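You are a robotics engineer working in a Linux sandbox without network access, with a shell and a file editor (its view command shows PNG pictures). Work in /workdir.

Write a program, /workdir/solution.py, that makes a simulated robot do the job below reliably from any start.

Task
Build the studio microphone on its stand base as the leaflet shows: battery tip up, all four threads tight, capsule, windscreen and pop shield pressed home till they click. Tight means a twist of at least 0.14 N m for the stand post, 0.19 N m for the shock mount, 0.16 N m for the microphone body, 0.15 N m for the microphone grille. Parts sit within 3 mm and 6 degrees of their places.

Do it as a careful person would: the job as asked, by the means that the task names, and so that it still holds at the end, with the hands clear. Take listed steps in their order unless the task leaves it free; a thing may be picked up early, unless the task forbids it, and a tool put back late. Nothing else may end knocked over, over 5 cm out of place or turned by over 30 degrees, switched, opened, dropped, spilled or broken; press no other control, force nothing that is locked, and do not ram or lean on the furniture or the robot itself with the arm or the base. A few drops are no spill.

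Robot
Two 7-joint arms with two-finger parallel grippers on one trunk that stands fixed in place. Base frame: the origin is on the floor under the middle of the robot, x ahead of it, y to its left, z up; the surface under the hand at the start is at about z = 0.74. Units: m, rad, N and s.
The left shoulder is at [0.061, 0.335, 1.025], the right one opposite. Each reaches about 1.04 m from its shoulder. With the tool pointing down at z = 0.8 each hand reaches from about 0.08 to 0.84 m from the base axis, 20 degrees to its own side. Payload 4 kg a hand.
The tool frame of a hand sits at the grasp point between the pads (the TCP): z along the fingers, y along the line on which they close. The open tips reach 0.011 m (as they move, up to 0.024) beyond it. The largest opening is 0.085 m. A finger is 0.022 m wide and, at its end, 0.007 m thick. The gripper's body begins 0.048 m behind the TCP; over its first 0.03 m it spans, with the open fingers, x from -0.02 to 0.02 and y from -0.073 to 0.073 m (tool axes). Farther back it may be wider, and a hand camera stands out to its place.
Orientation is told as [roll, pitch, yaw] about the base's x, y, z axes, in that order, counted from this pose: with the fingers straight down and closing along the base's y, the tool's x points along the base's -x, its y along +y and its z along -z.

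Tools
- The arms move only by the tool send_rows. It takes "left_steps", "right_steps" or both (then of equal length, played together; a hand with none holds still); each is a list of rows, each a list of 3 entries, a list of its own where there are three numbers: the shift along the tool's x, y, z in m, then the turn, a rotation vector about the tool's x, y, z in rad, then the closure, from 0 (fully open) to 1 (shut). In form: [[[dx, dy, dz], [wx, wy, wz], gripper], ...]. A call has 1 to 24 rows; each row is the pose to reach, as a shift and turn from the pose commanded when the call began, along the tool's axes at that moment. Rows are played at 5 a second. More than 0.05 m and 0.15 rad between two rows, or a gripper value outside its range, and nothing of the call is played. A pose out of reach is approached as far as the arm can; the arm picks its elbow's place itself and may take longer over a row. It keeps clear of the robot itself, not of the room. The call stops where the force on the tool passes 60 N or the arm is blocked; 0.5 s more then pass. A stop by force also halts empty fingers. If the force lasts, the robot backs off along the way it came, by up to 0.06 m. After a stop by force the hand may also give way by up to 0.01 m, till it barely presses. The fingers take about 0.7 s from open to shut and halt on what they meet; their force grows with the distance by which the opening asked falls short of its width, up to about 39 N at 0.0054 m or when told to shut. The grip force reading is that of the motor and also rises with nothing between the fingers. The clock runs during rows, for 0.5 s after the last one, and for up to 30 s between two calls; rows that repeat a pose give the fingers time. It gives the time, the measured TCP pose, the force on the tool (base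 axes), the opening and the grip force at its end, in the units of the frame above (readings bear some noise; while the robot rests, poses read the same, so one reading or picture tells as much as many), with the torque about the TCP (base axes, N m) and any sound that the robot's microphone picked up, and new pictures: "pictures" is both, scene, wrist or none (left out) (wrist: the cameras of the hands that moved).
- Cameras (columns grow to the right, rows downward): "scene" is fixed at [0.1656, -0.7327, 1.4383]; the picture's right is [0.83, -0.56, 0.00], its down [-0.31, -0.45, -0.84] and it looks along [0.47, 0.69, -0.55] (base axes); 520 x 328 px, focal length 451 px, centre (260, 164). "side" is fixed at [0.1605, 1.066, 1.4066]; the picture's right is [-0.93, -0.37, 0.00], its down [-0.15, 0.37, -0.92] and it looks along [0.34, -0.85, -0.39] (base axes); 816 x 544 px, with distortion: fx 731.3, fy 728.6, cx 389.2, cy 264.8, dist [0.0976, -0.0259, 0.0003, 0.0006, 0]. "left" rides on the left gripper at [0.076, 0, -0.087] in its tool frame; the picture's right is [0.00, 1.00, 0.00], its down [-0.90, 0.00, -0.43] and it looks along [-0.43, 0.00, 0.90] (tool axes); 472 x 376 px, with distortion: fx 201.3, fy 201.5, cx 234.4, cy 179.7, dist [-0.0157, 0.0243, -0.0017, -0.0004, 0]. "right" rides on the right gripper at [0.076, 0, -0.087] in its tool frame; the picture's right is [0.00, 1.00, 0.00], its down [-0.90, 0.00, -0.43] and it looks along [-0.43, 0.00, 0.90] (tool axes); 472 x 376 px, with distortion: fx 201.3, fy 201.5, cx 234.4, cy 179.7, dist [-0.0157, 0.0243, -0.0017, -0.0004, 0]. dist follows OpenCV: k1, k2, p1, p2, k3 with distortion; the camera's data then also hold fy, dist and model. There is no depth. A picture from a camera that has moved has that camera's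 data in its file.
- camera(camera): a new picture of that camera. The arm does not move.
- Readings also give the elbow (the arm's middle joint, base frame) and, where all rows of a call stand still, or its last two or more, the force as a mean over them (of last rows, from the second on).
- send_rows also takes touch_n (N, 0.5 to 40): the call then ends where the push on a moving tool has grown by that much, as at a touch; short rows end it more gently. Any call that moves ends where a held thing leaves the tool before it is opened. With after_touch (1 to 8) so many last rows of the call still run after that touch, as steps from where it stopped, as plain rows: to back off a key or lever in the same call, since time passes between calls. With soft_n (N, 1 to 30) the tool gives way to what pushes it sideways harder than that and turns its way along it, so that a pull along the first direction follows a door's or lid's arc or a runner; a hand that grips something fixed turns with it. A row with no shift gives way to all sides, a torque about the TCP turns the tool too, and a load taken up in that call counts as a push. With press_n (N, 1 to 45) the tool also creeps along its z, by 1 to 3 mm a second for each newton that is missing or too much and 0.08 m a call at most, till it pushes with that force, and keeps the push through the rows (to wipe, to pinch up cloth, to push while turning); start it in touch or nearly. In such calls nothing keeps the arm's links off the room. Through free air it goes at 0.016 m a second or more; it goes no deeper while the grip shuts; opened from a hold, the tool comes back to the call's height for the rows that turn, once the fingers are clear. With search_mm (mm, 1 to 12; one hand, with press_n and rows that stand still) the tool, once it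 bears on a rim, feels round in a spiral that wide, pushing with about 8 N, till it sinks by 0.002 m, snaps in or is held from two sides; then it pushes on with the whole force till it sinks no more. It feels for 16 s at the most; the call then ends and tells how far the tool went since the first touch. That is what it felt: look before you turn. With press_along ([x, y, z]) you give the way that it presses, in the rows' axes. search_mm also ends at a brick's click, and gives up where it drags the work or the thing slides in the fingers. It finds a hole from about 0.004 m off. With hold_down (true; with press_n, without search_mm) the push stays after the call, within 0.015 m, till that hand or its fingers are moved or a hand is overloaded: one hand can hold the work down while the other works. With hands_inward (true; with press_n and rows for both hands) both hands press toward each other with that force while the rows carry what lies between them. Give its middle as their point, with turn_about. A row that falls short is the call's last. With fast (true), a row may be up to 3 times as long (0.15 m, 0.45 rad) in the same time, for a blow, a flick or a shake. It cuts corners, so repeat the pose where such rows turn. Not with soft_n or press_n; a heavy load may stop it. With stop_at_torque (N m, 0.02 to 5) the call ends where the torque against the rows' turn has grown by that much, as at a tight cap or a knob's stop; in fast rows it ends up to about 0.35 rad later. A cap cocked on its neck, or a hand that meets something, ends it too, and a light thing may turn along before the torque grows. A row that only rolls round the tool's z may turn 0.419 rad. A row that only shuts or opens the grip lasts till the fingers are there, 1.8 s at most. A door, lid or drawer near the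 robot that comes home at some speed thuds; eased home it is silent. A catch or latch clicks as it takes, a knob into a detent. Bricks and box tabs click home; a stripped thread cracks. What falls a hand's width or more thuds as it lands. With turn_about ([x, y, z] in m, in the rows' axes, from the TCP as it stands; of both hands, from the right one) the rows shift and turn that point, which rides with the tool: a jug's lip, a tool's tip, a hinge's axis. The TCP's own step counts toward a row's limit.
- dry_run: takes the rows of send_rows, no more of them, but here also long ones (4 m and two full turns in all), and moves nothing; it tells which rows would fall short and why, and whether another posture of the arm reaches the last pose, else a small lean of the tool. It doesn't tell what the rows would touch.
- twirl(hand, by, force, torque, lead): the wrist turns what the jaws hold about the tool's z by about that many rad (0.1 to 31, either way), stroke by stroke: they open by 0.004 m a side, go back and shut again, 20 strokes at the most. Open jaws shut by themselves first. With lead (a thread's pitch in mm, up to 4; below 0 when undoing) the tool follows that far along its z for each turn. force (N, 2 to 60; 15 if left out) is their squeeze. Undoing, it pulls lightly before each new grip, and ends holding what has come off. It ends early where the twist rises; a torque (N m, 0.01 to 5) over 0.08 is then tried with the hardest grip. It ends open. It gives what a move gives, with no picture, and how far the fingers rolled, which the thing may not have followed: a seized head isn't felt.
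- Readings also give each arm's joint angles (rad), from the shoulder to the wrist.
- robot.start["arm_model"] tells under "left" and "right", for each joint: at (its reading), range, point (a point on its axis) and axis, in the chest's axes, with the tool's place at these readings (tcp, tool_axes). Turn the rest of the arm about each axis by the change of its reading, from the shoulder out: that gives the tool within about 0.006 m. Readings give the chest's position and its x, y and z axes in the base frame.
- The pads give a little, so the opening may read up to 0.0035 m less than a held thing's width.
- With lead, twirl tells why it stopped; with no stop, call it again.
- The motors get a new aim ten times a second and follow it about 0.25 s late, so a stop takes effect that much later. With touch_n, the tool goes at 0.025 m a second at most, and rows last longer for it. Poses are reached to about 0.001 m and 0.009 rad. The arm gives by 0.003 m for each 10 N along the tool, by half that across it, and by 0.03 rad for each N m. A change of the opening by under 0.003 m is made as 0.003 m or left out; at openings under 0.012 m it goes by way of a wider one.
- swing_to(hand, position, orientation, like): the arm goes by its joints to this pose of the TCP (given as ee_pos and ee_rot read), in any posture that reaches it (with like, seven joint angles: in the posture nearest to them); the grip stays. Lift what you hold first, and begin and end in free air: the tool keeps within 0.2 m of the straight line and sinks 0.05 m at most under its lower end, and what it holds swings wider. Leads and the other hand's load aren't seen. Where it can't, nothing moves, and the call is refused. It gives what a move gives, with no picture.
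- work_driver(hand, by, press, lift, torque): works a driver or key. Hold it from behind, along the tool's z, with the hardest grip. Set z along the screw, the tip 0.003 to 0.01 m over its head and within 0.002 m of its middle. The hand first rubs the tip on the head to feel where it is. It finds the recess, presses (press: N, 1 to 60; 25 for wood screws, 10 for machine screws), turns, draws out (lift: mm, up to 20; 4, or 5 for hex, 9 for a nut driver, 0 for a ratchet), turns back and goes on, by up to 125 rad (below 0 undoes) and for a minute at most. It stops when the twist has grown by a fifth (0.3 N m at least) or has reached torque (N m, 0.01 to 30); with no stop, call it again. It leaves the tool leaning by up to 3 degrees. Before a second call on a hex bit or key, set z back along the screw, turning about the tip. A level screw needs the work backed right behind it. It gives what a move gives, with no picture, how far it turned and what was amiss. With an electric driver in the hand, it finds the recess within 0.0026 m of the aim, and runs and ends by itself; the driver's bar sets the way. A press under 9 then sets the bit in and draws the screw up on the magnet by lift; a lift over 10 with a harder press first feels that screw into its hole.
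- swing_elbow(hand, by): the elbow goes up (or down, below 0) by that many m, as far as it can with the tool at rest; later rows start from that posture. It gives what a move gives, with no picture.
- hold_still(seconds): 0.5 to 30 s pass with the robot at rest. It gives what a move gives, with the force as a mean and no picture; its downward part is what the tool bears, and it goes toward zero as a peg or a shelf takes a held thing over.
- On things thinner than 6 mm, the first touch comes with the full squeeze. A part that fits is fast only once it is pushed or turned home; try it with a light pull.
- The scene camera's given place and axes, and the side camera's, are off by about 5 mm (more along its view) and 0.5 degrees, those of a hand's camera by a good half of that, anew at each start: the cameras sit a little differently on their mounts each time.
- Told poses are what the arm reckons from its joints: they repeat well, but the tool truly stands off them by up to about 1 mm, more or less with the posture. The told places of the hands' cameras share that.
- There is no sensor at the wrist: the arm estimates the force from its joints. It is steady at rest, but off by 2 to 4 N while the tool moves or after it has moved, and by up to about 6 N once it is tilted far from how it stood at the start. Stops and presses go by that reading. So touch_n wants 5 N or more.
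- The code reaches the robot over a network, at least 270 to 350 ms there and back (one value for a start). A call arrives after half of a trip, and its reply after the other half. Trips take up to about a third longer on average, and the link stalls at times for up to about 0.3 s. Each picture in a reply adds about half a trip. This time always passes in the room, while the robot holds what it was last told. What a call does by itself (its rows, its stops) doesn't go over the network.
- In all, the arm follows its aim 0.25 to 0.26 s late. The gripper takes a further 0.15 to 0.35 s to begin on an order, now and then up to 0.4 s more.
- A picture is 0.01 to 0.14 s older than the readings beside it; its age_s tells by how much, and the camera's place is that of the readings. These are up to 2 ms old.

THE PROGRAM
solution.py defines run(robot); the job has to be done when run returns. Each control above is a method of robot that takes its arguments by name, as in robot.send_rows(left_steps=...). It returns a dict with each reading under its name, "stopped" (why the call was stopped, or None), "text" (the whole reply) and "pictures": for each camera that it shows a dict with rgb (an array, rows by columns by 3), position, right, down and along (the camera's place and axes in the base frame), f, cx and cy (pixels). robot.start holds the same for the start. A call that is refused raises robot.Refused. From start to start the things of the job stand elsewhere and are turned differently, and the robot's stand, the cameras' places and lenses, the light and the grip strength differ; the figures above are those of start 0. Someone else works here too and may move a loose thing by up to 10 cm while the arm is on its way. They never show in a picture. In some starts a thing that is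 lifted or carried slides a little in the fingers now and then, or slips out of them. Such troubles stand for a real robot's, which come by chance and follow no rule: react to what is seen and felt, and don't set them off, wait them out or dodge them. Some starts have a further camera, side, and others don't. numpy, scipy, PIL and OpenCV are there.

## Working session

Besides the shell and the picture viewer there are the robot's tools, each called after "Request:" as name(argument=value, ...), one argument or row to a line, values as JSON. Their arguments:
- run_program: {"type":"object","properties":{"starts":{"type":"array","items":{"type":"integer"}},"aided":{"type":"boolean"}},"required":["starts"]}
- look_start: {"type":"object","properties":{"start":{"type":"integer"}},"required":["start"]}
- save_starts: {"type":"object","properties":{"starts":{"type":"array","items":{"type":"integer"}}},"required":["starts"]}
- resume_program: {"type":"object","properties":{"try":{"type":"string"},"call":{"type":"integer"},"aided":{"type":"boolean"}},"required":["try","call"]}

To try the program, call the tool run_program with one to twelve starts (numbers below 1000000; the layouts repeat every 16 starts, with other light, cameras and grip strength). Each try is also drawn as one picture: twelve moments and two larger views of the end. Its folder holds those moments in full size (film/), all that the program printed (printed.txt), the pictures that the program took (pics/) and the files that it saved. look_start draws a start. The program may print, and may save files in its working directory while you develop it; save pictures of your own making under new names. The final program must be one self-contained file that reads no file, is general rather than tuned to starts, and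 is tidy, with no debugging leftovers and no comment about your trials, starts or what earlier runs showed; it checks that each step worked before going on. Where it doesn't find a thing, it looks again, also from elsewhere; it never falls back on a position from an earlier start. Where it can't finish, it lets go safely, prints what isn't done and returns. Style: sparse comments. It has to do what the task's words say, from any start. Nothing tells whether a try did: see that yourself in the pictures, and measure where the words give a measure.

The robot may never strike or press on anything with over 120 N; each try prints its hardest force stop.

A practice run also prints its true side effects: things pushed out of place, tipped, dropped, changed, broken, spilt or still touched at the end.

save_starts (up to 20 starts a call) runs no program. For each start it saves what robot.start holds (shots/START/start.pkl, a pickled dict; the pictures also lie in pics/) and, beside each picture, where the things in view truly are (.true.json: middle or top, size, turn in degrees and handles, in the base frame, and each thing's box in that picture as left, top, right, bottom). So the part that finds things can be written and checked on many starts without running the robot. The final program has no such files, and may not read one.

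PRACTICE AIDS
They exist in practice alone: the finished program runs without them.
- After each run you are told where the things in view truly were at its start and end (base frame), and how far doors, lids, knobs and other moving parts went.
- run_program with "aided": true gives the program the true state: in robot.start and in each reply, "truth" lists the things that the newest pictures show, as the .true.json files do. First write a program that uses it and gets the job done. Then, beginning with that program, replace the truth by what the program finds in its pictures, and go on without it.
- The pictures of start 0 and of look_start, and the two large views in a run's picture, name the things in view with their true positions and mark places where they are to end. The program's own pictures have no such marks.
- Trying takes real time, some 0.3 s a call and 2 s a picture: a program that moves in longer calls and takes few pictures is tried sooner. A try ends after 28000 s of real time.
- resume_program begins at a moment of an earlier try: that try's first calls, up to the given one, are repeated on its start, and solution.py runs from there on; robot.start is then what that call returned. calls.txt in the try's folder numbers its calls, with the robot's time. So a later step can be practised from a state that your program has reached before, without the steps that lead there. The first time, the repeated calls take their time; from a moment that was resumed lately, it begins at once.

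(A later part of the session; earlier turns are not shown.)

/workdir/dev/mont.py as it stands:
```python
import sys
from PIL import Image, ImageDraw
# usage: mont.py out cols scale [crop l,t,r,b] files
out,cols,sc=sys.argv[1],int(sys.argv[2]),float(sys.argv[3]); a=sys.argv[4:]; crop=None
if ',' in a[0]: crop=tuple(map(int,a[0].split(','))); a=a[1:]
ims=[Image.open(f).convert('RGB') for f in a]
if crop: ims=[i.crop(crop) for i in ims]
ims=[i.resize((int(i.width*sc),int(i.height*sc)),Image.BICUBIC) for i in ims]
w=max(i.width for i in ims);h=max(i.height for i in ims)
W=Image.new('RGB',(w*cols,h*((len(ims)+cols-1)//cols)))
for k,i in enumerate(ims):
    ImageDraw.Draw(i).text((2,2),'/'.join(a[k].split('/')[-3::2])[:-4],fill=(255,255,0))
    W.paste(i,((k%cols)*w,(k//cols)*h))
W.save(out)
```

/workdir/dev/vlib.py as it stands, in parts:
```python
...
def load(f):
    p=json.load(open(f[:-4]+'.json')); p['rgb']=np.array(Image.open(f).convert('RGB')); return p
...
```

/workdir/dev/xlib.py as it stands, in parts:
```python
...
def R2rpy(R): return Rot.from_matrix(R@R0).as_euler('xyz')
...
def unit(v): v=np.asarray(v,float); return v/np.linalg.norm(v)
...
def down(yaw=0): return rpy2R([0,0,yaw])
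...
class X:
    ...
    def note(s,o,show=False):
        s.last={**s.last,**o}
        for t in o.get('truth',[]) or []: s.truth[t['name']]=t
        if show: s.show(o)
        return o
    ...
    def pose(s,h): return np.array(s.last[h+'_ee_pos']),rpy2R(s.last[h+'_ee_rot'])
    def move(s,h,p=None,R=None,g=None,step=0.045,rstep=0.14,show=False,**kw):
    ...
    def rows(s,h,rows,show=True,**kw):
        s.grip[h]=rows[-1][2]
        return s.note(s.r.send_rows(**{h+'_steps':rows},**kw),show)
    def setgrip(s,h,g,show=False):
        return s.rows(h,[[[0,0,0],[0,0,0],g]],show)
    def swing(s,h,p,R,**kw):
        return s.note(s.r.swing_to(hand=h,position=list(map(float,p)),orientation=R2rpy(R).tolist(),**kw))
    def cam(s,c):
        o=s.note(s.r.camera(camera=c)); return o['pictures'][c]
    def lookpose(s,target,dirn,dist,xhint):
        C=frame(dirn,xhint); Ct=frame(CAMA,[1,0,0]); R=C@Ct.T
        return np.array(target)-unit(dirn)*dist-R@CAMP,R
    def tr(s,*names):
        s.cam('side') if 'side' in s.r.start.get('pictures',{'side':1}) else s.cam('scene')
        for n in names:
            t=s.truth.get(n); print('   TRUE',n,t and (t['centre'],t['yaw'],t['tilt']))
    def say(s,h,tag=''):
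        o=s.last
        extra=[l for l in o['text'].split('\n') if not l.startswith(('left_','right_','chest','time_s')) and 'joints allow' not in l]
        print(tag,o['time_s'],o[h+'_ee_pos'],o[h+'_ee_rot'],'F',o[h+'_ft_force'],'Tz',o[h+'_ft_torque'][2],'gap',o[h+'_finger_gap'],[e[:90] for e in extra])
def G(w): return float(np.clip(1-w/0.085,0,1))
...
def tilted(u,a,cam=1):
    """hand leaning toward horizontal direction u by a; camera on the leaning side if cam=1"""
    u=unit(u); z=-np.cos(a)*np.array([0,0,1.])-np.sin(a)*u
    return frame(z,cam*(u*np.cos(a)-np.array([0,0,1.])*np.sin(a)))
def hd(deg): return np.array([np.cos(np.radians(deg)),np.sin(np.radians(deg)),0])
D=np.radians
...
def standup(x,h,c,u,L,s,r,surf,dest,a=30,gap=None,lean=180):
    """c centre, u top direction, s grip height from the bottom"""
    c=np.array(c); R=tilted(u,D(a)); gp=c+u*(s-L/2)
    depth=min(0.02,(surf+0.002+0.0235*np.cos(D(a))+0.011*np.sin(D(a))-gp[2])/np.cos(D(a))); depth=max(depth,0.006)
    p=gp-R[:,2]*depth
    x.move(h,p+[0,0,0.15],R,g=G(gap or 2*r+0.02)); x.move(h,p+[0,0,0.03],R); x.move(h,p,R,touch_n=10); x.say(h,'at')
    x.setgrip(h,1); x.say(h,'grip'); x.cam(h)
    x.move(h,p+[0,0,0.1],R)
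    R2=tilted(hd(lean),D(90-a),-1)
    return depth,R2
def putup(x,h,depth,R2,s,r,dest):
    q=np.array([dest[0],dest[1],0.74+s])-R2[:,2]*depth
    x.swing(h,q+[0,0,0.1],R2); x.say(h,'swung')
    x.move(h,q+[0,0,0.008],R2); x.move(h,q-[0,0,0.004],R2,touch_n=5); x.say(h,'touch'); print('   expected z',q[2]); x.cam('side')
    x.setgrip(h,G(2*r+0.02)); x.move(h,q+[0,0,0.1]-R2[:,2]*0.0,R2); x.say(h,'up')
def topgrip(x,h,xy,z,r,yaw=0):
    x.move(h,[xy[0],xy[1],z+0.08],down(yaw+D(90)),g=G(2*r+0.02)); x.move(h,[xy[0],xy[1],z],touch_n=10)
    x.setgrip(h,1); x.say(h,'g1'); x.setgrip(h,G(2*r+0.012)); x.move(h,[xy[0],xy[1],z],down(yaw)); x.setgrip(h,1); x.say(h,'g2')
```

```bash
cd /workdir
cat >> dev/xlib.py <<'EOF'
def sideview(x,xy,z):
    p,R=x.lookpose([xy[0],xy[1],z],[0.3,1,-0.75],0.17,[0,0,1])
    x.swing('right',p+[0,-0.03,0.1],R); x.move('right',p,R,g=0); x.cam('right'); x.move('right',p+[0,-0.15,0.15],R)
def screw(x,h,name,lead=1.7,torque=0.3,n=8):
    for i in range(n):
        o=x.note(x.r.twirl(hand=h,by=6.28,force=15,torque=torque,lead=lead)); x.say(h,'twirl'); x.tr(name)
        if o['stopped']: break
EOF
cat > solution.py <<'EOF'
import sys; sys.path.insert(0,'/workdir/dev')
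from xlib import *
def run(robot):
    x=X(robot); T=x.truth; h='left'; x.grip[h]=1
    x.swing('right',[0.35,-0.35,1.05],down(0))
    x.move(h,[0.3,0.5,1.0],down(D(90))); x.move(h,[0.3,0.5,0.92],touch_n=6); x.setgrip(h,0); x.move(h,[0.3,0.5,1.1]);
    S=(0.36,-0.0); B=(0.535,-0.015)
    x.move(h,[0.507,0.253,1.0],down(0))
    topgrip(x,h,(0.507,0.253),0.785,0.0275)
    x.move(h,[0.507,0.253,0.9]); x.move(h,[*B,0.9]); x.move(h,[*B,0.868]); x.move(h,[*B,0.84],touch_n=6); x.say(h,'touch'); x.tr('shock mount')
    screw(x,h,'shock mount'); x.tr('stand post','stand base')
    x.move(h,[*B,0.98],g=0); x.move(h,[0.5,0.25,1.0],down(0))
    sideview(x,B,0.83)
    c=np.array([0.645,0.207,0.774]); u=hd(-24)
    x.move(h,c+[0,0,0.15],tilted(u,0,-1),g=G(0.07)); x.move(h,c+[0,0,0.008],touch_n=8); x.setgrip(h,1); x.say(h,'body')
    x.move(h,c+[0,0,0.12]); x.move(h,[0.36,0.1,0.9],tilted(hd(-90),0,-1)); x.move(h,[0.36,0.1,0.76],touch_n=6); x.setgrip(h,G(0.07)); x.move(h,[0.36,0.1,0.9]); x.tr('microphone body')
    x.move(h,[0.4,0.35,1.0],down(0))
EOF
```

```text
(no output)
```

Request:
resume_program(
  try="006_start10",
  call=61,
  aided=true,
)

```text
start 10: the program ran to its end; ended at 439 s after 40 calls; force stops 0; side effects: none; picture: runs/010_start10/film.png
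truly, at the start (base frame, m): stand base middle [0.535, -0.015, 0.77], turned -89.0 degrees; microphone battery middle [0.47, -0.278, 0.777], turned 0.0 degrees; stand post middle [0.464, 0.078, 0.763], turned -83.0 degrees; shock mount middle [0.507, 0.253, 0.769], turned -22.0 degrees; microphone body middle [0.645, 0.207, 0.774], turned -24.0 degrees; microphone capsule middle [0.592, -0.317, 0.753], turned -86.0 degrees; microphone grille middle [0.451, -0.169, 0.773], turned -179.0 degrees; foam windscreen middle [0.57, -0.18, 0.779], turned -172.0 degrees; pop shield middle [0.569, 0.213, 0.861], turned -89.0 degrees
truly, at the end (base frame, m): stand base middle [0.535, -0.015, 0.77], turned -89.0 degrees; microphone battery middle [0.47, -0.278, 0.777], turned 0.0 degrees; stand post middle [0.535, -0.015, 0.804], turned 169.0 degrees; shock mount middle [0.535, -0.015, 0.837], turned -23.0 degrees; microphone body middle [0.37, 0.1, 0.762], turned -1.0 degrees; microphone capsule middle [0.592, -0.317, 0.753], turned -86.0 degrees; microphone grille middle [0.451, -0.169, 0.773], turned -179.0 degrees; foam windscreen middle [0.57, -0.18, 0.779], turned -172.0 degrees; pop shield middle [0.396, 0.5, 0.752], turned -90.0 degrees; blue plug middle [0.504, 0.397, 0.747], turned -90.0 degrees; blue plug middle [0.504, 0.437, 0.747], turned -90.0 degrees; yellow plug middle [0.489, 0.481, 0.747], turned -90.0 degrees; yellow plug middle [0.489, 0.521, 0.747], turned -90.0 degrees; blue patch lead middle [0.624, 0.417, 0.743]; yellow patch lead middle [0.609, 0.501, 0.743]; album middle [0.498, -0.505, 0.748], turned -95.0 degrees
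truly, parts that move: mailer left inner wall turns from 90 (shut) to 0 (open) degrees: 0 at the start, 0 to 0 on the way, 0 at the end; mailer left wall top turns from 90 (shut) to 0 (open) degrees: 0 at the start, 0 to 0 on the way, 0 at the end; mailer left outer wall turns from 90 (shut) to 0 (open) degrees: 0 at the start, 0 to 0 on the way, 0 at the end
g1 275.4 [0.506, 0.2534, 0.786] [0.005, 0.002, 1.568] F [0.0, -1.0, 0.7] Tz 0.06 gap 0.0549 []
g2 281.9 [0.5067, 0.2529, 0.7849] [-0.004, -0.001, 0.0] F [-0.7, -2.2, 0.3] Tz 0.14 gap 0.0549 []
touch 288.0 [0.5343, -0.0159, 0.8577] [-0.004, -0.003, 0.0] F [-0.8, -1.3, 0.7] Tz 0.21 gap 0.0549 ['stopped in row 1 (left hand): the force on the tool changed by as much as was asked; the c']
   TRUE shock mount ([0.535, -0.015, 0.842], -22.0, 0)
twirl 320.8 [0.5346, -0.0156, 0.8569] [-0.007, 0.0, 0.003] F [0.1, 0.2, 0.2] Tz 0.12 gap 0.0689 ['fingers rolled: 6.283', 'strokes: 3']
   TRUE shock mount ([0.535, -0.015, 0.84], -22.0, 0)
twirl 353.8 [0.5339, -0.0154, 0.8567] [-0.014, 0.002, -0.002] F [-1.3, -0.4, 0.4] Tz 0.09 gap 0.0683 ['fingers rolled: 6.283', 'strokes: 3']
   TRUE shock mount ([0.535, -0.015, 0.839], -22.0, 0)
twirl 395.8 [0.5347, -0.0161, 0.8561] [-0.001, 0.009, 1.031] F [0.2, -1.2, 0.2] Tz 0.2 gap 0.0683 ['fingers rolled: 5.655', 'strokes: 4', 'stopped: the twist at the wrist rose to the torque asked for']
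   TRUE shock mount ([0.535, -0.015, 0.837], -23.0, 0)
   TRUE stand post ([0.535, -0.015, 0.804], 169.0, 0)
   TRUE stand base ([0.535, -0.015, 0.77], -89.0, 0)
body 421.8 [0.6452, 0.2076, 0.7816] [0.003, 0.004, -0.415] F [-2.5, 0.8, 3.2] Tz 0.09 gap 0.0437 []
   TRUE microphone body ([0.37, 0.1, 0.762], -1.0, 90)
```

```bash
cd /workdir; tail -2 runs/010_start10/calls.txt; cat > solution.py <<'EOF'
import sys; sys.path.insert(0,'/workdir/dev')
from xlib import *
def run(robot):
    x=X(robot); T=x.truth; h='right'; x.grip['left']=0
    S=(0.38,-0.0); B=(0.535,-0.015)
    x.swing(h,[0.37,-0.05,0.95],tilted(hd(-90),D(30)))
    d,R2=standup(x,h,[0.37,0.1,0.762],hd(-91),0.078,0.045,0.022,0.74,None)
    R2=tilted(hd(-120),D(60),-1)
    putup(x,h,d,R2,0.045,0.022,S); x.tr('microphone body')
    sideview(x,S,0.78)
    h='left'
    x.move(h,[*S,0.95],down(0))
    topgrip(x,h,S,0.74+0.062,0.022); x.cam(h)
    x.move(h,[*S,0.95]); x.move(h,[*B,0.95]); x.move(h,[*B,0.922]); x.move(h,[*B,0.88],touch_n=6); x.say(h,'touch'); x.tr('microphone body')
    screw(x,h,'microphone body',lead=2); x.tr('shock mount','stand base')
    x.move(h,[*B,1.03],g=0); x.move(h,[0.4,0.3,1.05],down(0))
    h='right'
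    x.swing(h,[0.47,-0.278,0.95],down(0),like=[0.0,0.5,0,1.5,0,1.2,2.5])
    topgrip(x,h,(0.47,-0.278),0.752+0.06,0.007,yaw=D(30)); x.cam(h)
    x.move(h,[0.47,-0.278,1.0]); x.move(h,[*B,1.0]); x.cam(h)
    x.move(h,[*B,0.93],touch_n=6); x.say(h,'touch'); x.tr('microphone battery'); x.setgrip(h,G(0.03)); x.tr('microphone battery');x.move(h,[*B,1.02]); x.cam(h)
EOF
```

```text
100 435.7 s camera
101 439.0 s send_rows
```

Request:
resume_program(
  try="010_start10",
  call=101,
  aided=true,
)

```text
start 10: the program crashed; ended at 456 s after 8 calls; force stops 0; side effects: none; picture: runs/011_start10/film.png
truly, at the start (base frame, m): stand base middle [0.535, -0.015, 0.77], turned -89.0 degrees; microphone battery middle [0.47, -0.278, 0.777], turned 0.0 degrees; stand post middle [0.464, 0.078, 0.763], turned -83.0 degrees; shock mount middle [0.507, 0.253, 0.769], turned -22.0 degrees; microphone body middle [0.645, 0.207, 0.774], turned -24.0 degrees; microphone capsule middle [0.592, -0.317, 0.753], turned -86.0 degrees; microphone grille middle [0.451, -0.169, 0.773], turned -179.0 degrees; foam windscreen middle [0.57, -0.18, 0.779], turned -172.0 degrees; pop shield middle [0.569, 0.213, 0.861], turned -89.0 degrees
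truly, at the end (base frame, m): stand base middle [0.535, -0.015, 0.77], turned -89.0 degrees; microphone battery middle [0.47, -0.278, 0.777], turned 0.0 degrees; stand post middle [0.535, -0.015, 0.804], turned 169.0 degrees; shock mount middle [0.535, -0.015, 0.837], turned -23.0 degrees; microphone body middle [0.37, 0.1, 0.762], turned -1.0 degrees; microphone capsule middle [0.592, -0.317, 0.753], turned -86.0 degrees; microphone grille middle [0.451, -0.169, 0.773], turned -179.0 degrees; foam windscreen middle [0.57, -0.18, 0.779], turned -172.0 degrees; pop shield middle [0.396, 0.5, 0.752], turned -90.0 degrees; blue plug middle [0.504, 0.397, 0.747], turned -90.0 degrees; blue plug middle [0.504, 0.437, 0.747], turned -90.0 degrees; yellow plug middle [0.489, 0.481, 0.747], turned -90.0 degrees; yellow plug middle [0.489, 0.521, 0.747], turned -90.0 degrees; blue patch lead middle [0.624, 0.417, 0.743]; yellow patch lead middle [0.609, 0.501, 0.743]; microphone board middle [0.712, -0.012, 0.754], turned -89.0 degrees
truly, parts that move: mailer left inner wall turns from 90 (shut) to 0 (open) degrees: 0 at the start, 0 to 0 on the way, 0 at the end; mailer left wall top turns from 90 (shut) to 0 (open) degrees: 0 at the start, 0 to 0 on the way, 0 at the end; mailer left outer wall turns from 90 (shut) to 0 (open) degrees: 0 at the start, 0 to 0 on the way, 0 at the end
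at 452.7 [0.3714, 0.0884, 0.8987] [0.007, -0.529, 1.555] F [1.2, -2.1, 1.9] Tz 0.01 gap 0.0644 ['right hand out of reach, approached as far as the arm can: row 1 (row 1: joint 1, 7 at its']
grip 454.6 [0.3718, 0.0886, 0.8989] [0.007, -0.527, 1.555] F [0.5, -0.7, 1.2] Tz -0.01 gap 0.0 []
Traceback (most recent call last):
  File "solution.py", line 9, in run
    putup(x,h,d,R2,0.045,0.022,S); x.tr('microphone body')
    ~~~~~^^^^^^^^^^^^^^^^^^^^^^^^
  File "/workdir/dev/xlib.py", line 78, in putup
    x.swing(h,q+[0,0,0.1],R2); x.say(h,'swung')
    ~~~~~~~^^^^^^^^^^^^^^^^^^
  File "/workdir/dev/xlib.py", line 43, in swing
    return s.note(s.r.swing_to(hand=h,position=list(map(float,p)),orientation=R2rpy(R).tolist(),**kw))
                  ~~~~~~~~~~~~^^^^^^^^^^^^^^^^^^^^^^^^^^^^^^^^^^^^^^^^^^^^^^^^^^^^^^^^^^^^^^^^^^^^^^^
Refused: it found no way there; nothing moved
```

```bash
cd /workdir
cat >> dev/xlib.py <<'EOF'
class Arm:
    def __init__(s,m,chest):
        s.at=np.array(m['at']); s.lo,s.hi=np.array(m['range']).T
        s.point=np.array(m['point'])+chest; s.axis=np.array([unit(a) for a in m['axis']])
        s.tcp=np.array(m['tcp'])+chest; s.tool=Rot.from_matrix(np.array(m['tool_axes']).T).as_matrix()
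    def fk(s,q):
        n=len(q); R=np.tile(np.eye(3),(n,1,1)); t=np.zeros((n,3)); P=[];A=[]
        for i in range(7):
            P.append(R@s.point[i]+t); A.append(R@s.axis[i])
            R=R@Rot.from_rotvec(np.outer(q[:,i]-s.at[i],s.axis[i])).as_matrix(); t=P[-1]-R@s.point[i]
        return R@s.tcp+t,R@s.tool,np.stack(P,1),np.stack(A,1)
    def ik(s,p,R):
        side=np.sign(s.axis[0,2]); d=p-s.point[1]
        q=np.array([[side*np.arctan2(d[1],d[0]),.7,0,1.4,0,1.,k] for k in(-2.6,-.9,.9,2.6)])
        for it in range(60):
            a,Ra,P,A=s.fk(q); e=np.c_[p-a,.3*Rot.from_matrix(R@Ra.transpose(0,2,1)).as_rotvec()]
            J=np.concatenate([np.cross(A,a[:,None]-P),.3*A],2).transpose(0,2,1)
            Ji=J.transpose(0,2,1)@np.linalg.inv(J@J.transpose(0,2,1)+1e-4*np.eye(6))
            g=np.clip(q,s.lo+.5,s.hi-.5)-q; g[:,2]-=.2*q[:,2]
            dq=(Ji@e[...,None]+(np.eye(7)-Ji@J)@g[...,None]*(it<50))[...,0]
            q=np.clip(q+dq/np.maximum(1,np.abs(dq).max(1,keepdims=True)/.3),s.lo+.05,s.hi-.05)
        c=np.linalg.norm(e,axis=1)*1e3+np.abs(q[:,2])+(q[:,5]<0)*2+np.abs(q[:,6])*.1
        return q[c.argmin()]
import pickle
def arms(start=10):
    d=pickle.load(open(f'/workdir/shots/{start}/start.pkl','rb'))
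    return {h:Arm(d['arm_model'][h],np.array(d['chest position'])) for h in('left','right')}
ARMS=arms()
def _sw(s,h,p,R,**kw):
    q=ARMS[h].ik(np.array(p,float),R); q0=np.array(s.last[h+'_joint angles'])
    n=int(np.ceil(np.abs(q-q0).max()/1.5))
    for i in range(1,n):
        qi=q0+(q-q0)*i/n; a,Ra,_,_=ARMS[h].fk(qi[None]); a=a[0]; a[2]=max(a[2],min(p[2],s.pose(h)[0][2]))
        s.note(s.r.swing_to(hand=h,position=a.tolist(),orientation=R2rpy(Ra[0]).tolist(),like=qi.tolist()))
    o=s.note(s.r.swing_to(hand=h,position=list(map(float,p)),orientation=R2rpy(R).tolist(),like=q.tolist()))
    if np.abs(q-o[h+'_joint angles']).max()>.15: print('swing want',q.round(2),'got',o[h+'_joint angles'])
    return o
X.swing=_sw
EOF
sed -i 's/    x.move(h,p+\[0,0,0.15\],R,g=G(gap or 2\*r+0.02));/    x.swing(h,p+[0,0,0.15],R); x.setgrip(h,G(gap or 2*r+0.02));/; s/    x.move(h,\[xy\[0\],xy\[1\],z+0.08\],down(yaw+D(90)),g=G(2\*r+0.02));/    x.swing(h,[xy[0],xy[1],z+0.12],down(yaw+D(90))); x.setgrip(h,G(2*r+0.02));/' dev/xlib.py
python3 - <<'EOF'
s=open('solution.py').read()
s=s.replace("    x.swing(h,[0.37,-0.05,0.95],tilted(hd(-90),D(30)))\n","    import time; t0=time.time()\n").replace("topgrip(x,h,S,0.74+0.062,0.022)","topgrip(x,h,S,0.74+0.062,0.022,yaw=D(-120))").replace("yaw=D(30)","yaw=D(-150)").replace("x.move(h,[0.4,0.3,1.05],down(0))","x.swing(h,[0.4,0.3,1.05],down(0))")
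s=s.replace("    x.swing(h,[0.47,-0.278,0.95],down(0),like=[0.0,0.5,0,1.5,0,1.2,2.5])\n","")
s+="    print('real',time.time()-t0)\n"
open('solution.py','w').write(s)
EOF
```

```text
(no output)
```

Request:
resume_program(
  try="010_start10",
  call=101,
  aided=true,
)

```text
start 10: the program crashed; ended at 469 s after 11 calls; force stops 0; side effects: mc body is still touched; picture: runs/012_start10/film.png
truly, at the start (base frame, m): stand base middle [0.535, -0.015, 0.77], turned -89.0 degrees; microphone battery middle [0.47, -0.278, 0.777], turned 0.0 degrees; stand post middle [0.464, 0.078, 0.763], turned -83.0 degrees; shock mount middle [0.507, 0.253, 0.769], turned -22.0 degrees; microphone body middle [0.645, 0.207, 0.774], turned -24.0 degrees; microphone capsule middle [0.592, -0.317, 0.753], turned -86.0 degrees; microphone grille middle [0.451, -0.169, 0.773], turned -179.0 degrees; foam windscreen middle [0.57, -0.18, 0.779], turned -172.0 degrees; pop shield middle [0.569, 0.213, 0.861], turned -89.0 degrees
truly, at the end (base frame, m): stand base middle [0.535, -0.015, 0.77], turned -89.0 degrees; microphone battery middle [0.47, -0.278, 0.777], turned 0.0 degrees; stand post middle [0.535, -0.015, 0.804], turned 169.0 degrees; shock mount middle [0.535, -0.015, 0.837], turned -23.0 degrees; microphone body middle [0.318, 0.089, 0.863], turned -141.0 degrees; microphone capsule middle [0.592, -0.317, 0.753], turned -86.0 degrees; microphone grille middle [0.451, -0.169, 0.773], turned -179.0 degrees; foam windscreen middle [0.57, -0.18, 0.779], turned -172.0 degrees; pop shield middle [0.396, 0.5, 0.752], turned -90.0 degrees; blue plug middle [0.504, 0.397, 0.747], turned -90.0 degrees; blue plug middle [0.504, 0.437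, 0.747], turned -90.0 degrees; yellow plug middle [0.489, 0.481, 0.747], turned -90.0 degrees; yellow plug middle [0.489, 0.521, 0.747], turned -90.0 degrees; blue patch lead middle [0.624, 0.417, 0.743]; yellow patch lead middle [0.609, 0.501, 0.743]; microphone board middle [0.712, -0.012, 0.754], turned -89.0 degrees
at 454.1 [0.3693, 0.0912, 0.7678] [0.003, -0.526, 1.546] F [-0.3, -0.9, 1.4] Tz -0.04 gap 0.0644 []
grip 456.3 [0.3691, 0.0912, 0.7676] [0.002, -0.525, 1.548] F [0.7, -2.1, 2.3] Tz -0.08 gap 0.0437 []
Traceback (most recent call last):
  File "solution.py", line 9, in run
    putup(x,h,d,R2,0.045,0.022,S); x.tr('microphone body')
    ~~~~~^^^^^^^^^^^^^^^^^^^^^^^^
  File "/workdir/dev/xlib.py", line 78, in putup
    x.swing(h,q+[0,0,0.1],R2); x.say(h,'swung')
    ~~~~~~~^^^^^^^^^^^^^^^^^^
  File "/workdir/dev/xlib.py", line 125, in _sw
    o=s.note(s.r.swing_to(hand=h,position=list(map(float,p)),orientation=R2rpy(R).tolist(),like=q.tolist()))
             ~~~~~~~~~~~~^^^^^^^^^^^^^^^^^^^^^^^^^^^^^^^^^^^^^^^^^^^^^^^^^^^^^^^^^^^^^^^^^^^^^^^^^^^^^^^^^^
Refused: it found no way there; nothing moved
```

```bash
cd /workdir; python3 - <<'EOF'
import sys; sys.path.insert(0,'dev')
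from xlib import *
A=ARMS['right']
for name,a,cam in(('put 60 cam up',60,-1),('pick 30 cam low',30,1)):
  print(name)
  for x in(0.32,0.42,0.5):
    for y in(-0.3,-0.17,0,0.15):
        out=[]
        for l in range(-180,180,30):
            R=tilted(hd(l),D(a),cam); p=np.array([x,y,0.78]); q=A.ik(p,R)
            e=np.linalg.norm(A.fk(q[None])[0][0]-p); m=min((q-A.lo).min(),(A.hi-q).min())
            out.append('%4d:%s'%(l,'  --   ' if e>1e-3 else '%.1f,%+.1f'%(m,q[5])))
        print(x,y,' '.join(out))
EOF
sed -i 's/R2=tilted(hd(-120),D(60),-1)/R2=tilted(hd(-70),D(60),-1)/' solution.py
```

```text
put 60 cam up
0.32 -0.3 -180:  --    -150:  --    -120:0.1,+0.1  -90:0.4,+0.8  -60:0.4,+1.1  -30:0.4,+1.4    0:0.3,+1.6   30:0.4,+1.5   60:0.4,+1.3   90:0.4,+0.9  120:0.2,+1.3  150:  --   
0.32 -0.17 -180:  --    -150:  --    -120:  --     -90:0.2,+1.1  -60:0.4,+0.9  -30:0.4,+1.3    0:0.4,+1.6   30:0.3,+1.7   60:0.4,+1.6   90:0.4,+1.3  120:0.4,+0.9  150:0.2,+1.3
0.32 0 -180:0.3,+0.1 -150:  --    -120:  --     -90:0.1,+0.9  -60:0.4,+0.7  -30:0.4,+1.3    0:0.4,+1.7   30:  --      60:  --      90:0.2,+1.8  120:0.4,+1.5  150:0.4,+1.0
0.32 0.15 -180:0.4,+0.9 -150:0.4,+0.7 -120:0.2,-1.3  -90:0.3,+1.6  -60:0.3,+0.9  -30:0.6,+1.4    0:0.1,+2.0   30:  --      60:  --      90:  --     120:  --     150:0.6,+1.5
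0.42 -0.3 -180:  --    -150:  --    -120:0.1,+1.1  -90:0.4,+0.9  -60:0.4,+1.4  -30:0.4,+1.7    0:0.2,+1.9   30:0.3,+1.8   60:0.4,+1.5   90:0.4,+1.1  120:0.0,+1.4  150:  --   
0.42 -0.17 -180:  --    -150:  --    -120:  --     -90:0.4,+0.6  -60:0.4,+1.2  -30:0.4,+1.6    0:0.2,+1.9   30:  --      60:0.3,+1.8   90:0.4,+1.4  120:0.4,+1.0  150:0.1,+1.1
0.42 0 -180:0.1,+1.6 -150:  --    -120:0.1,-1.4  -90:0.5,+0.0  -60:0.4,+1.1  -30:0.4,+1.6    0:  --      30:  --      60:  --      90:0.1,+2.0  120:0.5,+1.5  150:0.4,+1.0
0.42 0.15 -180:0.4,+1.0 -150:0.4,+1.4 -120:0.3,-1.1  -90:0.3,+1.3  -60:0.5,+1.2  -30:0.4,+1.6    0:  --      30:  --      60:  --      90:  --     120:  --     150:0.6,+1.4
0.5 -0.3 -180:  --    -150:  --    -120:0.4,+0.3  -90:0.4,+1.1  -60:0.5,+1.6  -30:0.1,+2.0    0:  --      30:  --      60:0.4,+1.7   90:0.4,+1.3  120:0.4,+0.6  150:0.1,+1.0
0.5 -0.17 -180:  --    -150:  --    -120:0.3,+0.6  -90:0.4,+0.9  -60:0.5,+1.4  -30:0.2,+1.9    0:  --      30:  --      60:  --      90:0.5,+1.6  120:0.4,+1.1  150:0.4,+0.1
0.5 0 -180:0.3,+1.5 -150:0.2,-1.3 -120:0.3,+1.6  -90:0.2,+0.9  -60:0.5,+1.4  -30:0.2,+1.8    0:  --      30:  --      60:  --      90:  --     120:0.5,+1.6  150:0.4,+1.1
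0.5 0.15 -180:0.4,+1.0 -150:0.4,+1.1 -120:0.5,-0.9  -90:0.4,+1.0  -60:0.7,+1.3  -30:  --       0:  --      30:  --      60:  --      90:  --     120:  --     150:0.7,+1.4
pick 30 cam low
0.32 -0.3 -180:  --    -150:  --    -120:  --     -90:0.1,+0.6  -60:0.4,+0.7  -30:0.5,+0.9    0:0.6,+1.0   30:0.5,+0.9   60:0.4,+0.8   90:0.2,+0.6  120:  --     150:  --   
0.32 -0.17 -180:  --    -150:  --    -120:  --     -90:0.1,+0.5  -60:0.3,+0.7  -30:0.5,+0.9    0:0.7,+1.0   30:0.7,+1.1   60:0.7,+1.0   90:0.5,+0.9  120:0.3,+0.7  150:0.1,+0.6
0.32 0 -180:0.3,+0.5 -150:0.1,-0.7 -120:0.1,-0.5  -90:0.2,-0.6  -60:0.5,+0.6  -30:0.7,+0.9    0:0.9,+1.1   30:0.7,+1.3   60:0.7,+1.3   90:0.8,+1.2  120:0.9,+1.0  150:0.6,+0.7
0.32 0.15 -180:0.8,+0.7 -150:0.6,+0.3 -120:0.5,-0.2  -90:0.6,+0.2  -60:0.8,+0.6  -30:1.0,+1.0    0:0.7,+1.4   30:0.4,+1.6   60:0.3,+1.8   90:0.4,+1.7  120:0.6,+1.4  150:1.0,+1.1
0.42 -0.3 -180:  --    -150:  --    -120:0.2,+0.5  -90:0.4,+0.7  -60:0.7,+0.9  -30:0.8,+1.1    0:0.9,+1.2   30:0.9,+1.1   60:0.7,+1.0   90:0.5,+0.8  120:0.3,+0.6  150:  --   
0.42 -0.17 -180:0.1,-0.8 -150:  --    -120:0.1,-0.7  -90:0.4,+0.6  -60:0.6,+0.8  -30:0.9,+1.1    0:0.8,+1.2   30:0.8,+1.3   60:0.9,+1.2   90:0.8,+1.0  120:0.5,+0.7  150:0.3,+0.5
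0.42 0 -180:0.5,+0.4 -150:0.3,-0.4 -120:0.3,-0.4  -90:0.5,+0.5  -60:0.8,+0.8  -30:0.9,+1.1    0:0.7,+1.4   30:0.5,+1.5   60:0.5,+1.5   90:0.7,+1.3  120:1.0,+1.1  150:0.7,+0.7
0.42 0.15 -180:0.9,+0.6 -150:0.7,+0.2 -120:0.7,-0.0  -90:0.8,+0.4  -60:1.1,+0.8  -30:0.8,+1.2    0:0.4,+1.7   30:  --      60:  --      90:0.1,+1.9  120:0.6,+1.5  150:1.0,+1.1
0.5 -0.3 -180:0.2,-0.5 -150:0.2,-0.5 -120:0.4,+0.5  -90:0.7,+0.8  -60:0.9,+1.1  -30:0.7,+1.3    0:0.6,+1.4   30:0.7,+1.3   60:0.9,+1.2   90:0.8,+0.9  120:0.5,+0.6  150:0.3,-0.5
0.5 -0.17 -180:0.3,-0.5 -150:0.2,-0.4 -120:0.4,+0.4  -90:0.6,+0.7  -60:0.9,+1.0  -30:0.8,+1.3    0:0.6,+1.4   30:0.6,+1.5   60:0.7,+1.3   90:0.9,+1.1  120:0.7,+0.8  150:0.5,+0.5
0.5 0 -180:0.6,+0.4 -150:0.5,-0.2 -120:0.6,-0.3  -90:0.8,+0.6  -60:1.1,+1.0  -30:0.7,+1.3    0:0.4,+1.6   30:0.3,+1.8   60:0.3,+1.7   90:0.6,+1.5  120:0.9,+1.1  150:0.9,+0.8
0.5 0.15 -180:1.1,+0.6 -150:0.9,+0.2 -120:0.9,+0.2  -90:1.1,+0.6  -60:1.0,+1.0  -30:0.5,+1.5    0:  --      30:  --      60:  --      90:  --     120:0.5,+1.6  150:1.0,+1.1
```

Request:
resume_program(
  try="010_start10",
  call=101,
  aided=true,
)

```text
start 10: the program ran to its end; ended at 608 s after 63 calls; force stops 0; side effects: none; picture: runs/013_start10/film.png
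truly, at the start (base frame, m): stand base middle [0.535, -0.015, 0.77], turned -89.0 degrees; microphone battery middle [0.47, -0.278, 0.777], turned 0.0 degrees; stand post middle [0.464, 0.078, 0.763], turned -83.0 degrees; shock mount middle [0.507, 0.253, 0.769], turned -22.0 degrees; microphone body middle [0.645, 0.207, 0.774], turned -24.0 degrees; microphone capsule middle [0.592, -0.317, 0.753], turned -86.0 degrees; microphone grille middle [0.451, -0.169, 0.773], turned -179.0 degrees; foam windscreen middle [0.57, -0.18, 0.779], turned -172.0 degrees; pop shield middle [0.569, 0.213, 0.861], turned -89.0 degrees
truly, at the end (base frame, m): stand base middle [0.535, -0.015, 0.77], turned -89.0 degrees; microphone battery middle [0.536, -0.014, 0.862], turned -10.0 degrees; stand post middle [0.535, -0.015, 0.804], turned 169.0 degrees; shock mount middle [0.535, -0.015, 0.837], turned -23.0 degrees; microphone body middle [0.26, 0.05, 0.762], turned -111.0 degrees; microphone capsule middle [0.592, -0.317, 0.753], turned -86.0 degrees; microphone grille middle [0.451, -0.169, 0.773], turned -179.0 degrees; foam windscreen middle [0.57, -0.18, 0.779], turned -172.0 degrees; pop shield middle [0.396, 0.5, 0.752], turned -90.0 degrees; leaflet middle [0.796, -0.01, 0.885], turned -89.0 degrees; microphone board middle [0.712, -0.012, 0.754], turned -89.0 degrees; yellow plug middle [0.489, 0.481, 0.747], turned -90.0 degrees; yellow plug middle [0.489, 0.521, 0.747], turned -90.0 degrees; blue patch lead middle [0.624, 0.417, 0.743]; yellow patch lead middle [0.609, 0.501, 0.743]
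truly, parts that move: mailer left inner wall turns from 90 (shut) to 0 (open) degrees: 0 at the start, 0 to 0 on the way, 0 at the end; mailer left wall top turns from 90 (shut) to 0 (open) degrees: 0 at the start, 0 to 0 on the way, 0 at the end
at 454.1 [0.3706, 0.0905, 0.7677] [-0.005, -0.525, 1.553] F [-0.2, -1.0, 1.1] Tz -0.05 gap 0.0644 []
grip 456.2 [0.3709, 0.0906, 0.7682] [0.002, -0.524, 1.548] F [-0.6, -0.6, 0.9] Tz -0.08 gap 0.0437 []
swung 473.2 [0.3822, -0.0052, 0.8879] [-0.012, 1.046, -1.232] F [0.3, -2.8, -0.8] Tz -0.23 gap 0.0437 []
touch 476.1 [0.3826, -0.0058, 0.788] [0.007, 1.049, -1.217] F [1.2, -2.9, 3.2] Tz 0.03 gap 0.0437 ['stopped in row 1 (right hand): the force on the tool changed by as much as was asked; the ']
   expected z 0.7883784210967504
up 479.4 [0.381, -0.0051, 0.8885] [0.009, 1.046, -1.216] F [1.4, -2.7, 1.9] Tz -0.14 gap 0.0644 []
   TRUE microphone body ([0.381, 0.0, 0.779], -98.0, 0)
swing want [-0.35  1.1  -0.12  2.48 -1.71  1.32 -2.62] got [-1.051, 1.7, -1.159, 2.532, -2.964, 0.258, -1.372]
g1 520.7 [0.3801, 0.0004, 0.8022] [-0.004, -0.002, -0.526] F [-0.5, -0.1, 1.6] Tz 0.11 gap 0.0437 []
g2 527.8 [0.3806, -0.0002, 0.8023] [-0.001, 0.002, -1.826] F [-0.5, -1.0, -0.2] Tz 0.06 gap 0.0437 []
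touch 532.9 [0.3824, -0.0, 0.9354] [0.007, 0.005, -1.81] F [-1.0, -0.9, -2.2] Tz 0.17 gap 0.0437 ['left hand out of reach, approached as far as the arm can: row 1 (row 1: joint 6, 7 at its ']
   TRUE microphone body ([0.383, 0.001, 0.912], -97.0, 1)
twirl 552.0 [0.3818, -0.0002, 0.9323] [-0.007, 0.002, 1.334] F [-0.6, -0.4, 0.9] Tz 0.16 gap 0.0 ['heard: thud, thud', 'fingers rolled: 0.0', 'strokes: 0', 'stopped: the grip shut on nothing']
   TRUE microphone body ([0.26, 0.05, 0.762], -111.0, 90)
   TRUE shock mount ([0.535, -0.015, 0.837], -23.0, 0)
   TRUE stand base ([0.535, -0.015, 0.77], -89.0, 0)
g1 587.5 [0.4698, -0.2778, 0.8124] [0.003, 0.002, -1.046] F [-0.3, -0.7, 3.2] Tz -0.23 gap 0.014 []
g2 593.5 [0.4698, -0.2778, 0.8121] [0.002, -0.002, -2.62] F [0.8, -1.0, 1.2] Tz -0.16 gap 0.014 []
touch 603.6 [0.5352, -0.0141, 0.9298] [0.002, -0.002, -2.62] F [0.8, -1.3, 1.5] Tz -0.21 gap 0.014 []
   TRUE microphone battery ([0.536, -0.014, 0.895], 0.0, 0)
   TRUE microphone battery ([0.536, -0.014, 0.862], -10.0, 0)
real 56.35941672325134
```

```bash
cd /workdir
sed -i 's/topgrip(x,h,S,0.74+0.062,0.022,yaw=D(-120))/topgrip(x,h,S,0.74+0.062,0.022,yaw=D(60))/; s/    x.move(h,\[\*S,0.95\],down(0))//; s/    sideview(x,S,0.78)/    x.swing("right",[0.4,-0.3,1.0],down(D(-60)))/' solution.py
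```

```text
(no output)
```

Request:
resume_program(
  try="010_start10",
  call=101,
  aided=true,
)

```text
start 10: the program ran to its end; ended at 669 s after 61 calls; force stops 0; side effects: none; picture: runs/014_start10/film.png
truly, at the start (base frame, m): stand base middle [0.535, -0.015, 0.77], turned -89.0 degrees; microphone battery middle [0.47, -0.278, 0.777], turned 0.0 degrees; stand post middle [0.464, 0.078, 0.763], turned -83.0 degrees; shock mount middle [0.507, 0.253, 0.769], turned -22.0 degrees; microphone body middle [0.645, 0.207, 0.774], turned -24.0 degrees; microphone capsule middle [0.592, -0.317, 0.753], turned -86.0 degrees; microphone grille middle [0.451, -0.169, 0.773], turned -179.0 degrees; foam windscreen middle [0.57, -0.18, 0.779], turned -172.0 degrees; pop shield middle [0.569, 0.213, 0.861], turned -89.0 degrees
truly, at the end (base frame, m): stand base middle [0.536, -0.013, 0.77], turned -94.0 degrees; microphone battery middle [0.536, -0.013, 0.904], turned 1.0 degrees; stand post middle [0.536, -0.013, 0.804], turned 165.0 degrees; shock mount middle [0.536, -0.013, 0.837], turned -28.0 degrees; microphone body middle [0.536, -0.013, 0.876], turned -102.0 degrees; microphone capsule middle [0.592, -0.317, 0.753], turned -86.0 degrees; microphone grille middle [0.451, -0.169, 0.773], turned -179.0 degrees; foam windscreen middle [0.57, -0.18, 0.779], turned -172.0 degrees; pop shield middle [0.396, 0.5, 0.752], turned -90.0 degrees; leaflet middle [0.796, -0.01, 0.885], turned -89.0 degrees; microphone board middle [0.712, -0.012, 0.754], turned -89.0 degrees; yellow plug middle [0.489, 0.481, 0.747], turned -90.0 degrees; yellow plug middle [0.489, 0.521, 0.747], turned -90.0 degrees; blue patch lead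 middle [0.624, 0.417, 0.743]; yellow patch lead middle [0.609, 0.501, 0.743]
truly, parts that move: mailer left inner wall turns from 90 (shut) to 0 (open) degrees: 0 at the start, 0 to 0 on the way, 0 at the end; mailer left back ear turns from 90 (shut) to 0 (open) degrees: 0 at the start, 0 to 0 on the way, 0 at the end; mailer left wall top turns from 90 (shut) to 0 (open) degrees: 0 at the start, 0 to 0 on the way, 0 at the end
7676] [0.002, -0.525, 1.548] F [0.7, -2.1, 2.3] Tz -0.08 gap 0.0437 []
swung 473.1 [0.3821, -0.0054, 0.8884] [0.0, 1.049, -1.222] F [0.4, -3.5, -0.4] Tz -0.25 gap 0.0437 []
touch 476.1 [0.3824, -0.0056, 0.7879] [0.0, 1.049, -1.222] F [0.7, -2.4, 3.5] Tz -0.06 gap 0.0437 ['stopped in row 1 (right hand): the force on the tool changed by as much as was asked; the ']
   expected z 0.7883784210967504
up 479.4 [0.3811, -0.0054, 0.8886] [0.004, 1.042, -1.213] F [2.5, -2.6, 2.3] Tz -0.06 gap 0.0647 []
   TRUE microphone body ([0.381, 0.0, 0.779], -98.0, 0)
g1 502.8 [0.3797, 0.0004, 0.8015] [-0.002, 0.004, 2.621] F [-1.2, 0.0, 0.9] Tz 0.14 gap 0.044 []
g2 509.6 [0.38, -0.0005, 0.8028] [0.002, 0.0, 1.046] F [-2.2, 0.4, 3.4] Tz 0.17 gap 0.0437 []
touch 516.3 [0.5344, -0.0159, 0.904] [-0.002, 0.003, 1.044] F [-0.9, -1.8, -1.4] Tz 0.16 gap 0.0437 ['stopped in row 1 (left hand): the force on the tool changed by as much as was asked; the c']
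   TRUE microphone body ([0.535, -0.015, 0.88], -97.0, 0)
twirl 550.1 [0.5345, -0.0159, 0.9034] [0.012, -0.007, 1.045] F [-0.9, -0.7, 0.3] Tz 0.12 gap 0.0647 ['fingers rolled: 6.283', 'strokes: 4']
   TRUE microphone body ([0.535, -0.015, 0.879], -97.0, 0)
twirl 584.9 [0.5345, -0.0156, 0.9021] [0.012, -0.007, 1.052] F [-2.2, -1.3, 0.3] Tz 0.08 gap 0.0647 ['fingers rolled: 6.283', 'strokes: 4']
   TRUE microphone body ([0.535, -0.015, 0.877], -96.0, 0)
twirl 618.7 [0.5345, -0.0164, 0.9009] [0.012, -0.011, 1.059] F [-0.2, 0.1, 2.5] Tz 0.04 gap 0.0655 ['fingers rolled: 6.283', 'strokes: 4']
   TRUE microphone body ([0.535, -0.015, 0.876], -92.0, 0)
twirl 632.4 [0.5337, -0.016, 0.9011] [0.01, -0.01, 0.834] F [-0.6, -0.3, 1.3] Tz 0.04 gap 0.0652 ['fingers rolled: 0.035', 'strokes: 2', 'stopped: the twist at the wrist rose to the torque asked for']
   TRUE microphone body ([0.536, -0.013, 0.876], -102.0, 0)
   TRUE shock mount ([0.536, -0.013, 0.837], -28.0, 0)
   TRUE stand base ([0.536, -0.013, 0.77], -94.0, 0)
g1 651.3 [0.4702, -0.2778, 0.8125] [-0.004, 0.003, -1.047] F [-0.5, -2.5, 1.5] Tz -0.04 gap 0.014 []
g2 657.7 [0.4701, -0.2779, 0.8119] [0.002, 0.005, -2.618] F [-0.2, -3.4, 3.0] Tz -0.17 gap 0.014 []
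touch 664.8 [0.5355, -0.0151, 0.9746] [0.0, 0.004, -2.616] F [0.0, -1.8, 2.4] Tz -0.21 gap 0.014 ['stopped in row 1 (right hand): the force on the tool changed by as much as was asked; the ']
   TRUE microphone battery ([0.536, -0.015, 0.94], 0.0, 0)
   TRUE microphone battery ([0.536, -0.013, 0.904], 1.0, 0)
real 116.69052076339722
```

```bash
cd /workdir; r=$(ls -d runs/* | tail -1); tail -2 $r/calls.txt;  python3 dev/mont.py /tmp/a.png 4 0.9 $(ls $r/pics/*_{left,right}.png | sort | grep -v /000_) $(ls runs/010*/pics/*_right.png | tail -1) $(ls runs/013*/pics/*_right.png | sed -n 2,3p)
```

```text
161 668.5 s send_rows
162 668.7 s camera
```

View /tmp/a.png

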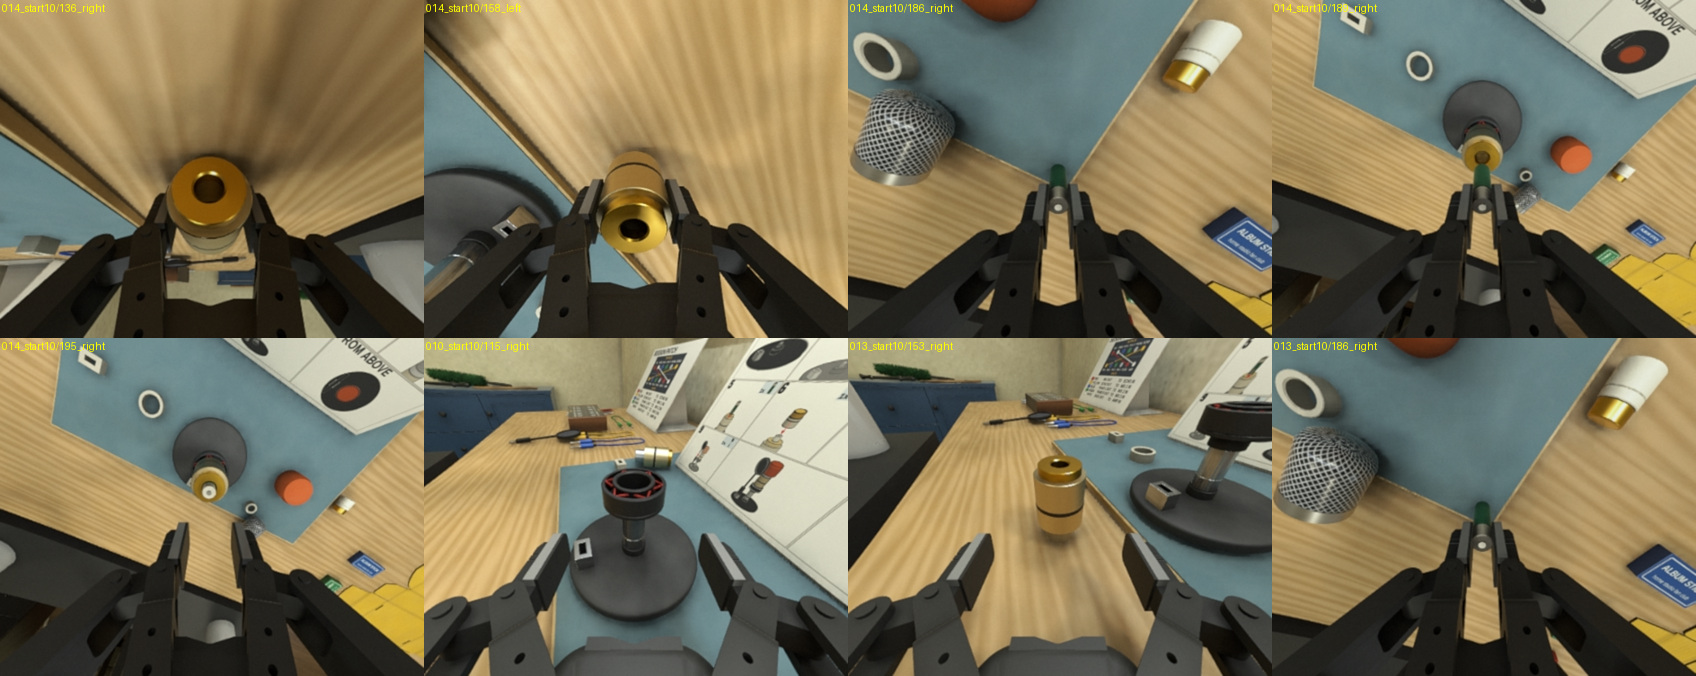

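```bash
cd /workdir
cat > solution.py <<'EOF'
import sys; sys.path.insert(0,'/workdir/dev')
from xlib import *
def run(robot):
    x=X(robot); T=x.truth; h='right'; x.grip['left']=0
    S=(0.37,-0.08); B=(0.536,-0.013)
    x.move(h,[0.5,-0.3,1.02])
    d,R2=standup(x,h,[0.592,-0.317,0.7535],hd(-176),0.034,0.015,0.0135,0.74,None,a=40,gap=0.038)
    R2=tilted(hd(-80),D(50),-1); x.move(h,[0.4,-0.35,0.95])
    putup(x,h,d,R2,0.015,0.0135,S); x.cam(h)
    topgrip(x,h,S,0.74+0.008+0.0225,0.0135,yaw=D(-170))
    x.move(h,[*S,1.0]); x.move(h,[*B,1.0]); x.move(h,[*B,0.965]); x.move(h,[*B,0.93],touch_n=6); x.say(h,'touch'); x.tr('microphone capsule')
    for f in (8,14,20,27,35):
        x.rows(h,[[Z,Z,1]]*8,False,press_n=f); x.say(h,'press %d'%f)
    x.setgrip(h,0.3);x.move(h,[*B,1.03]); x.tr('microphone capsule','microphone battery'); x.move(h,[0.4,-0.2,1.03])
    d,R2=standup(x,h,[0.451,-0.169,0.773],hd(1),0.056,0.028,0.0215,0.755,None,a=22,gap=0.056)
    R2=tilted(hd(-80),D(68),-1)
    putup(x,h,d,R2,0.028,0.0215,S); x.cam(h)
    topgrip(x,h,S,0.74+0.02+0.021,0.0215,yaw=D(-170))
    x.move(h,[*S,1.02]); x.move(h,[*B,1.02]); x.move(h,[*B,0.93],touch_n=6); x.say(h,'touch'); x.tr('microphone grille')
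    screw(x,h,'microphone grille',lead=1.5,torque=0.25); x.tr('stand base')
    x.move(h,[*B,1.05],g=0)
EOF
```

```text
(no output)
```

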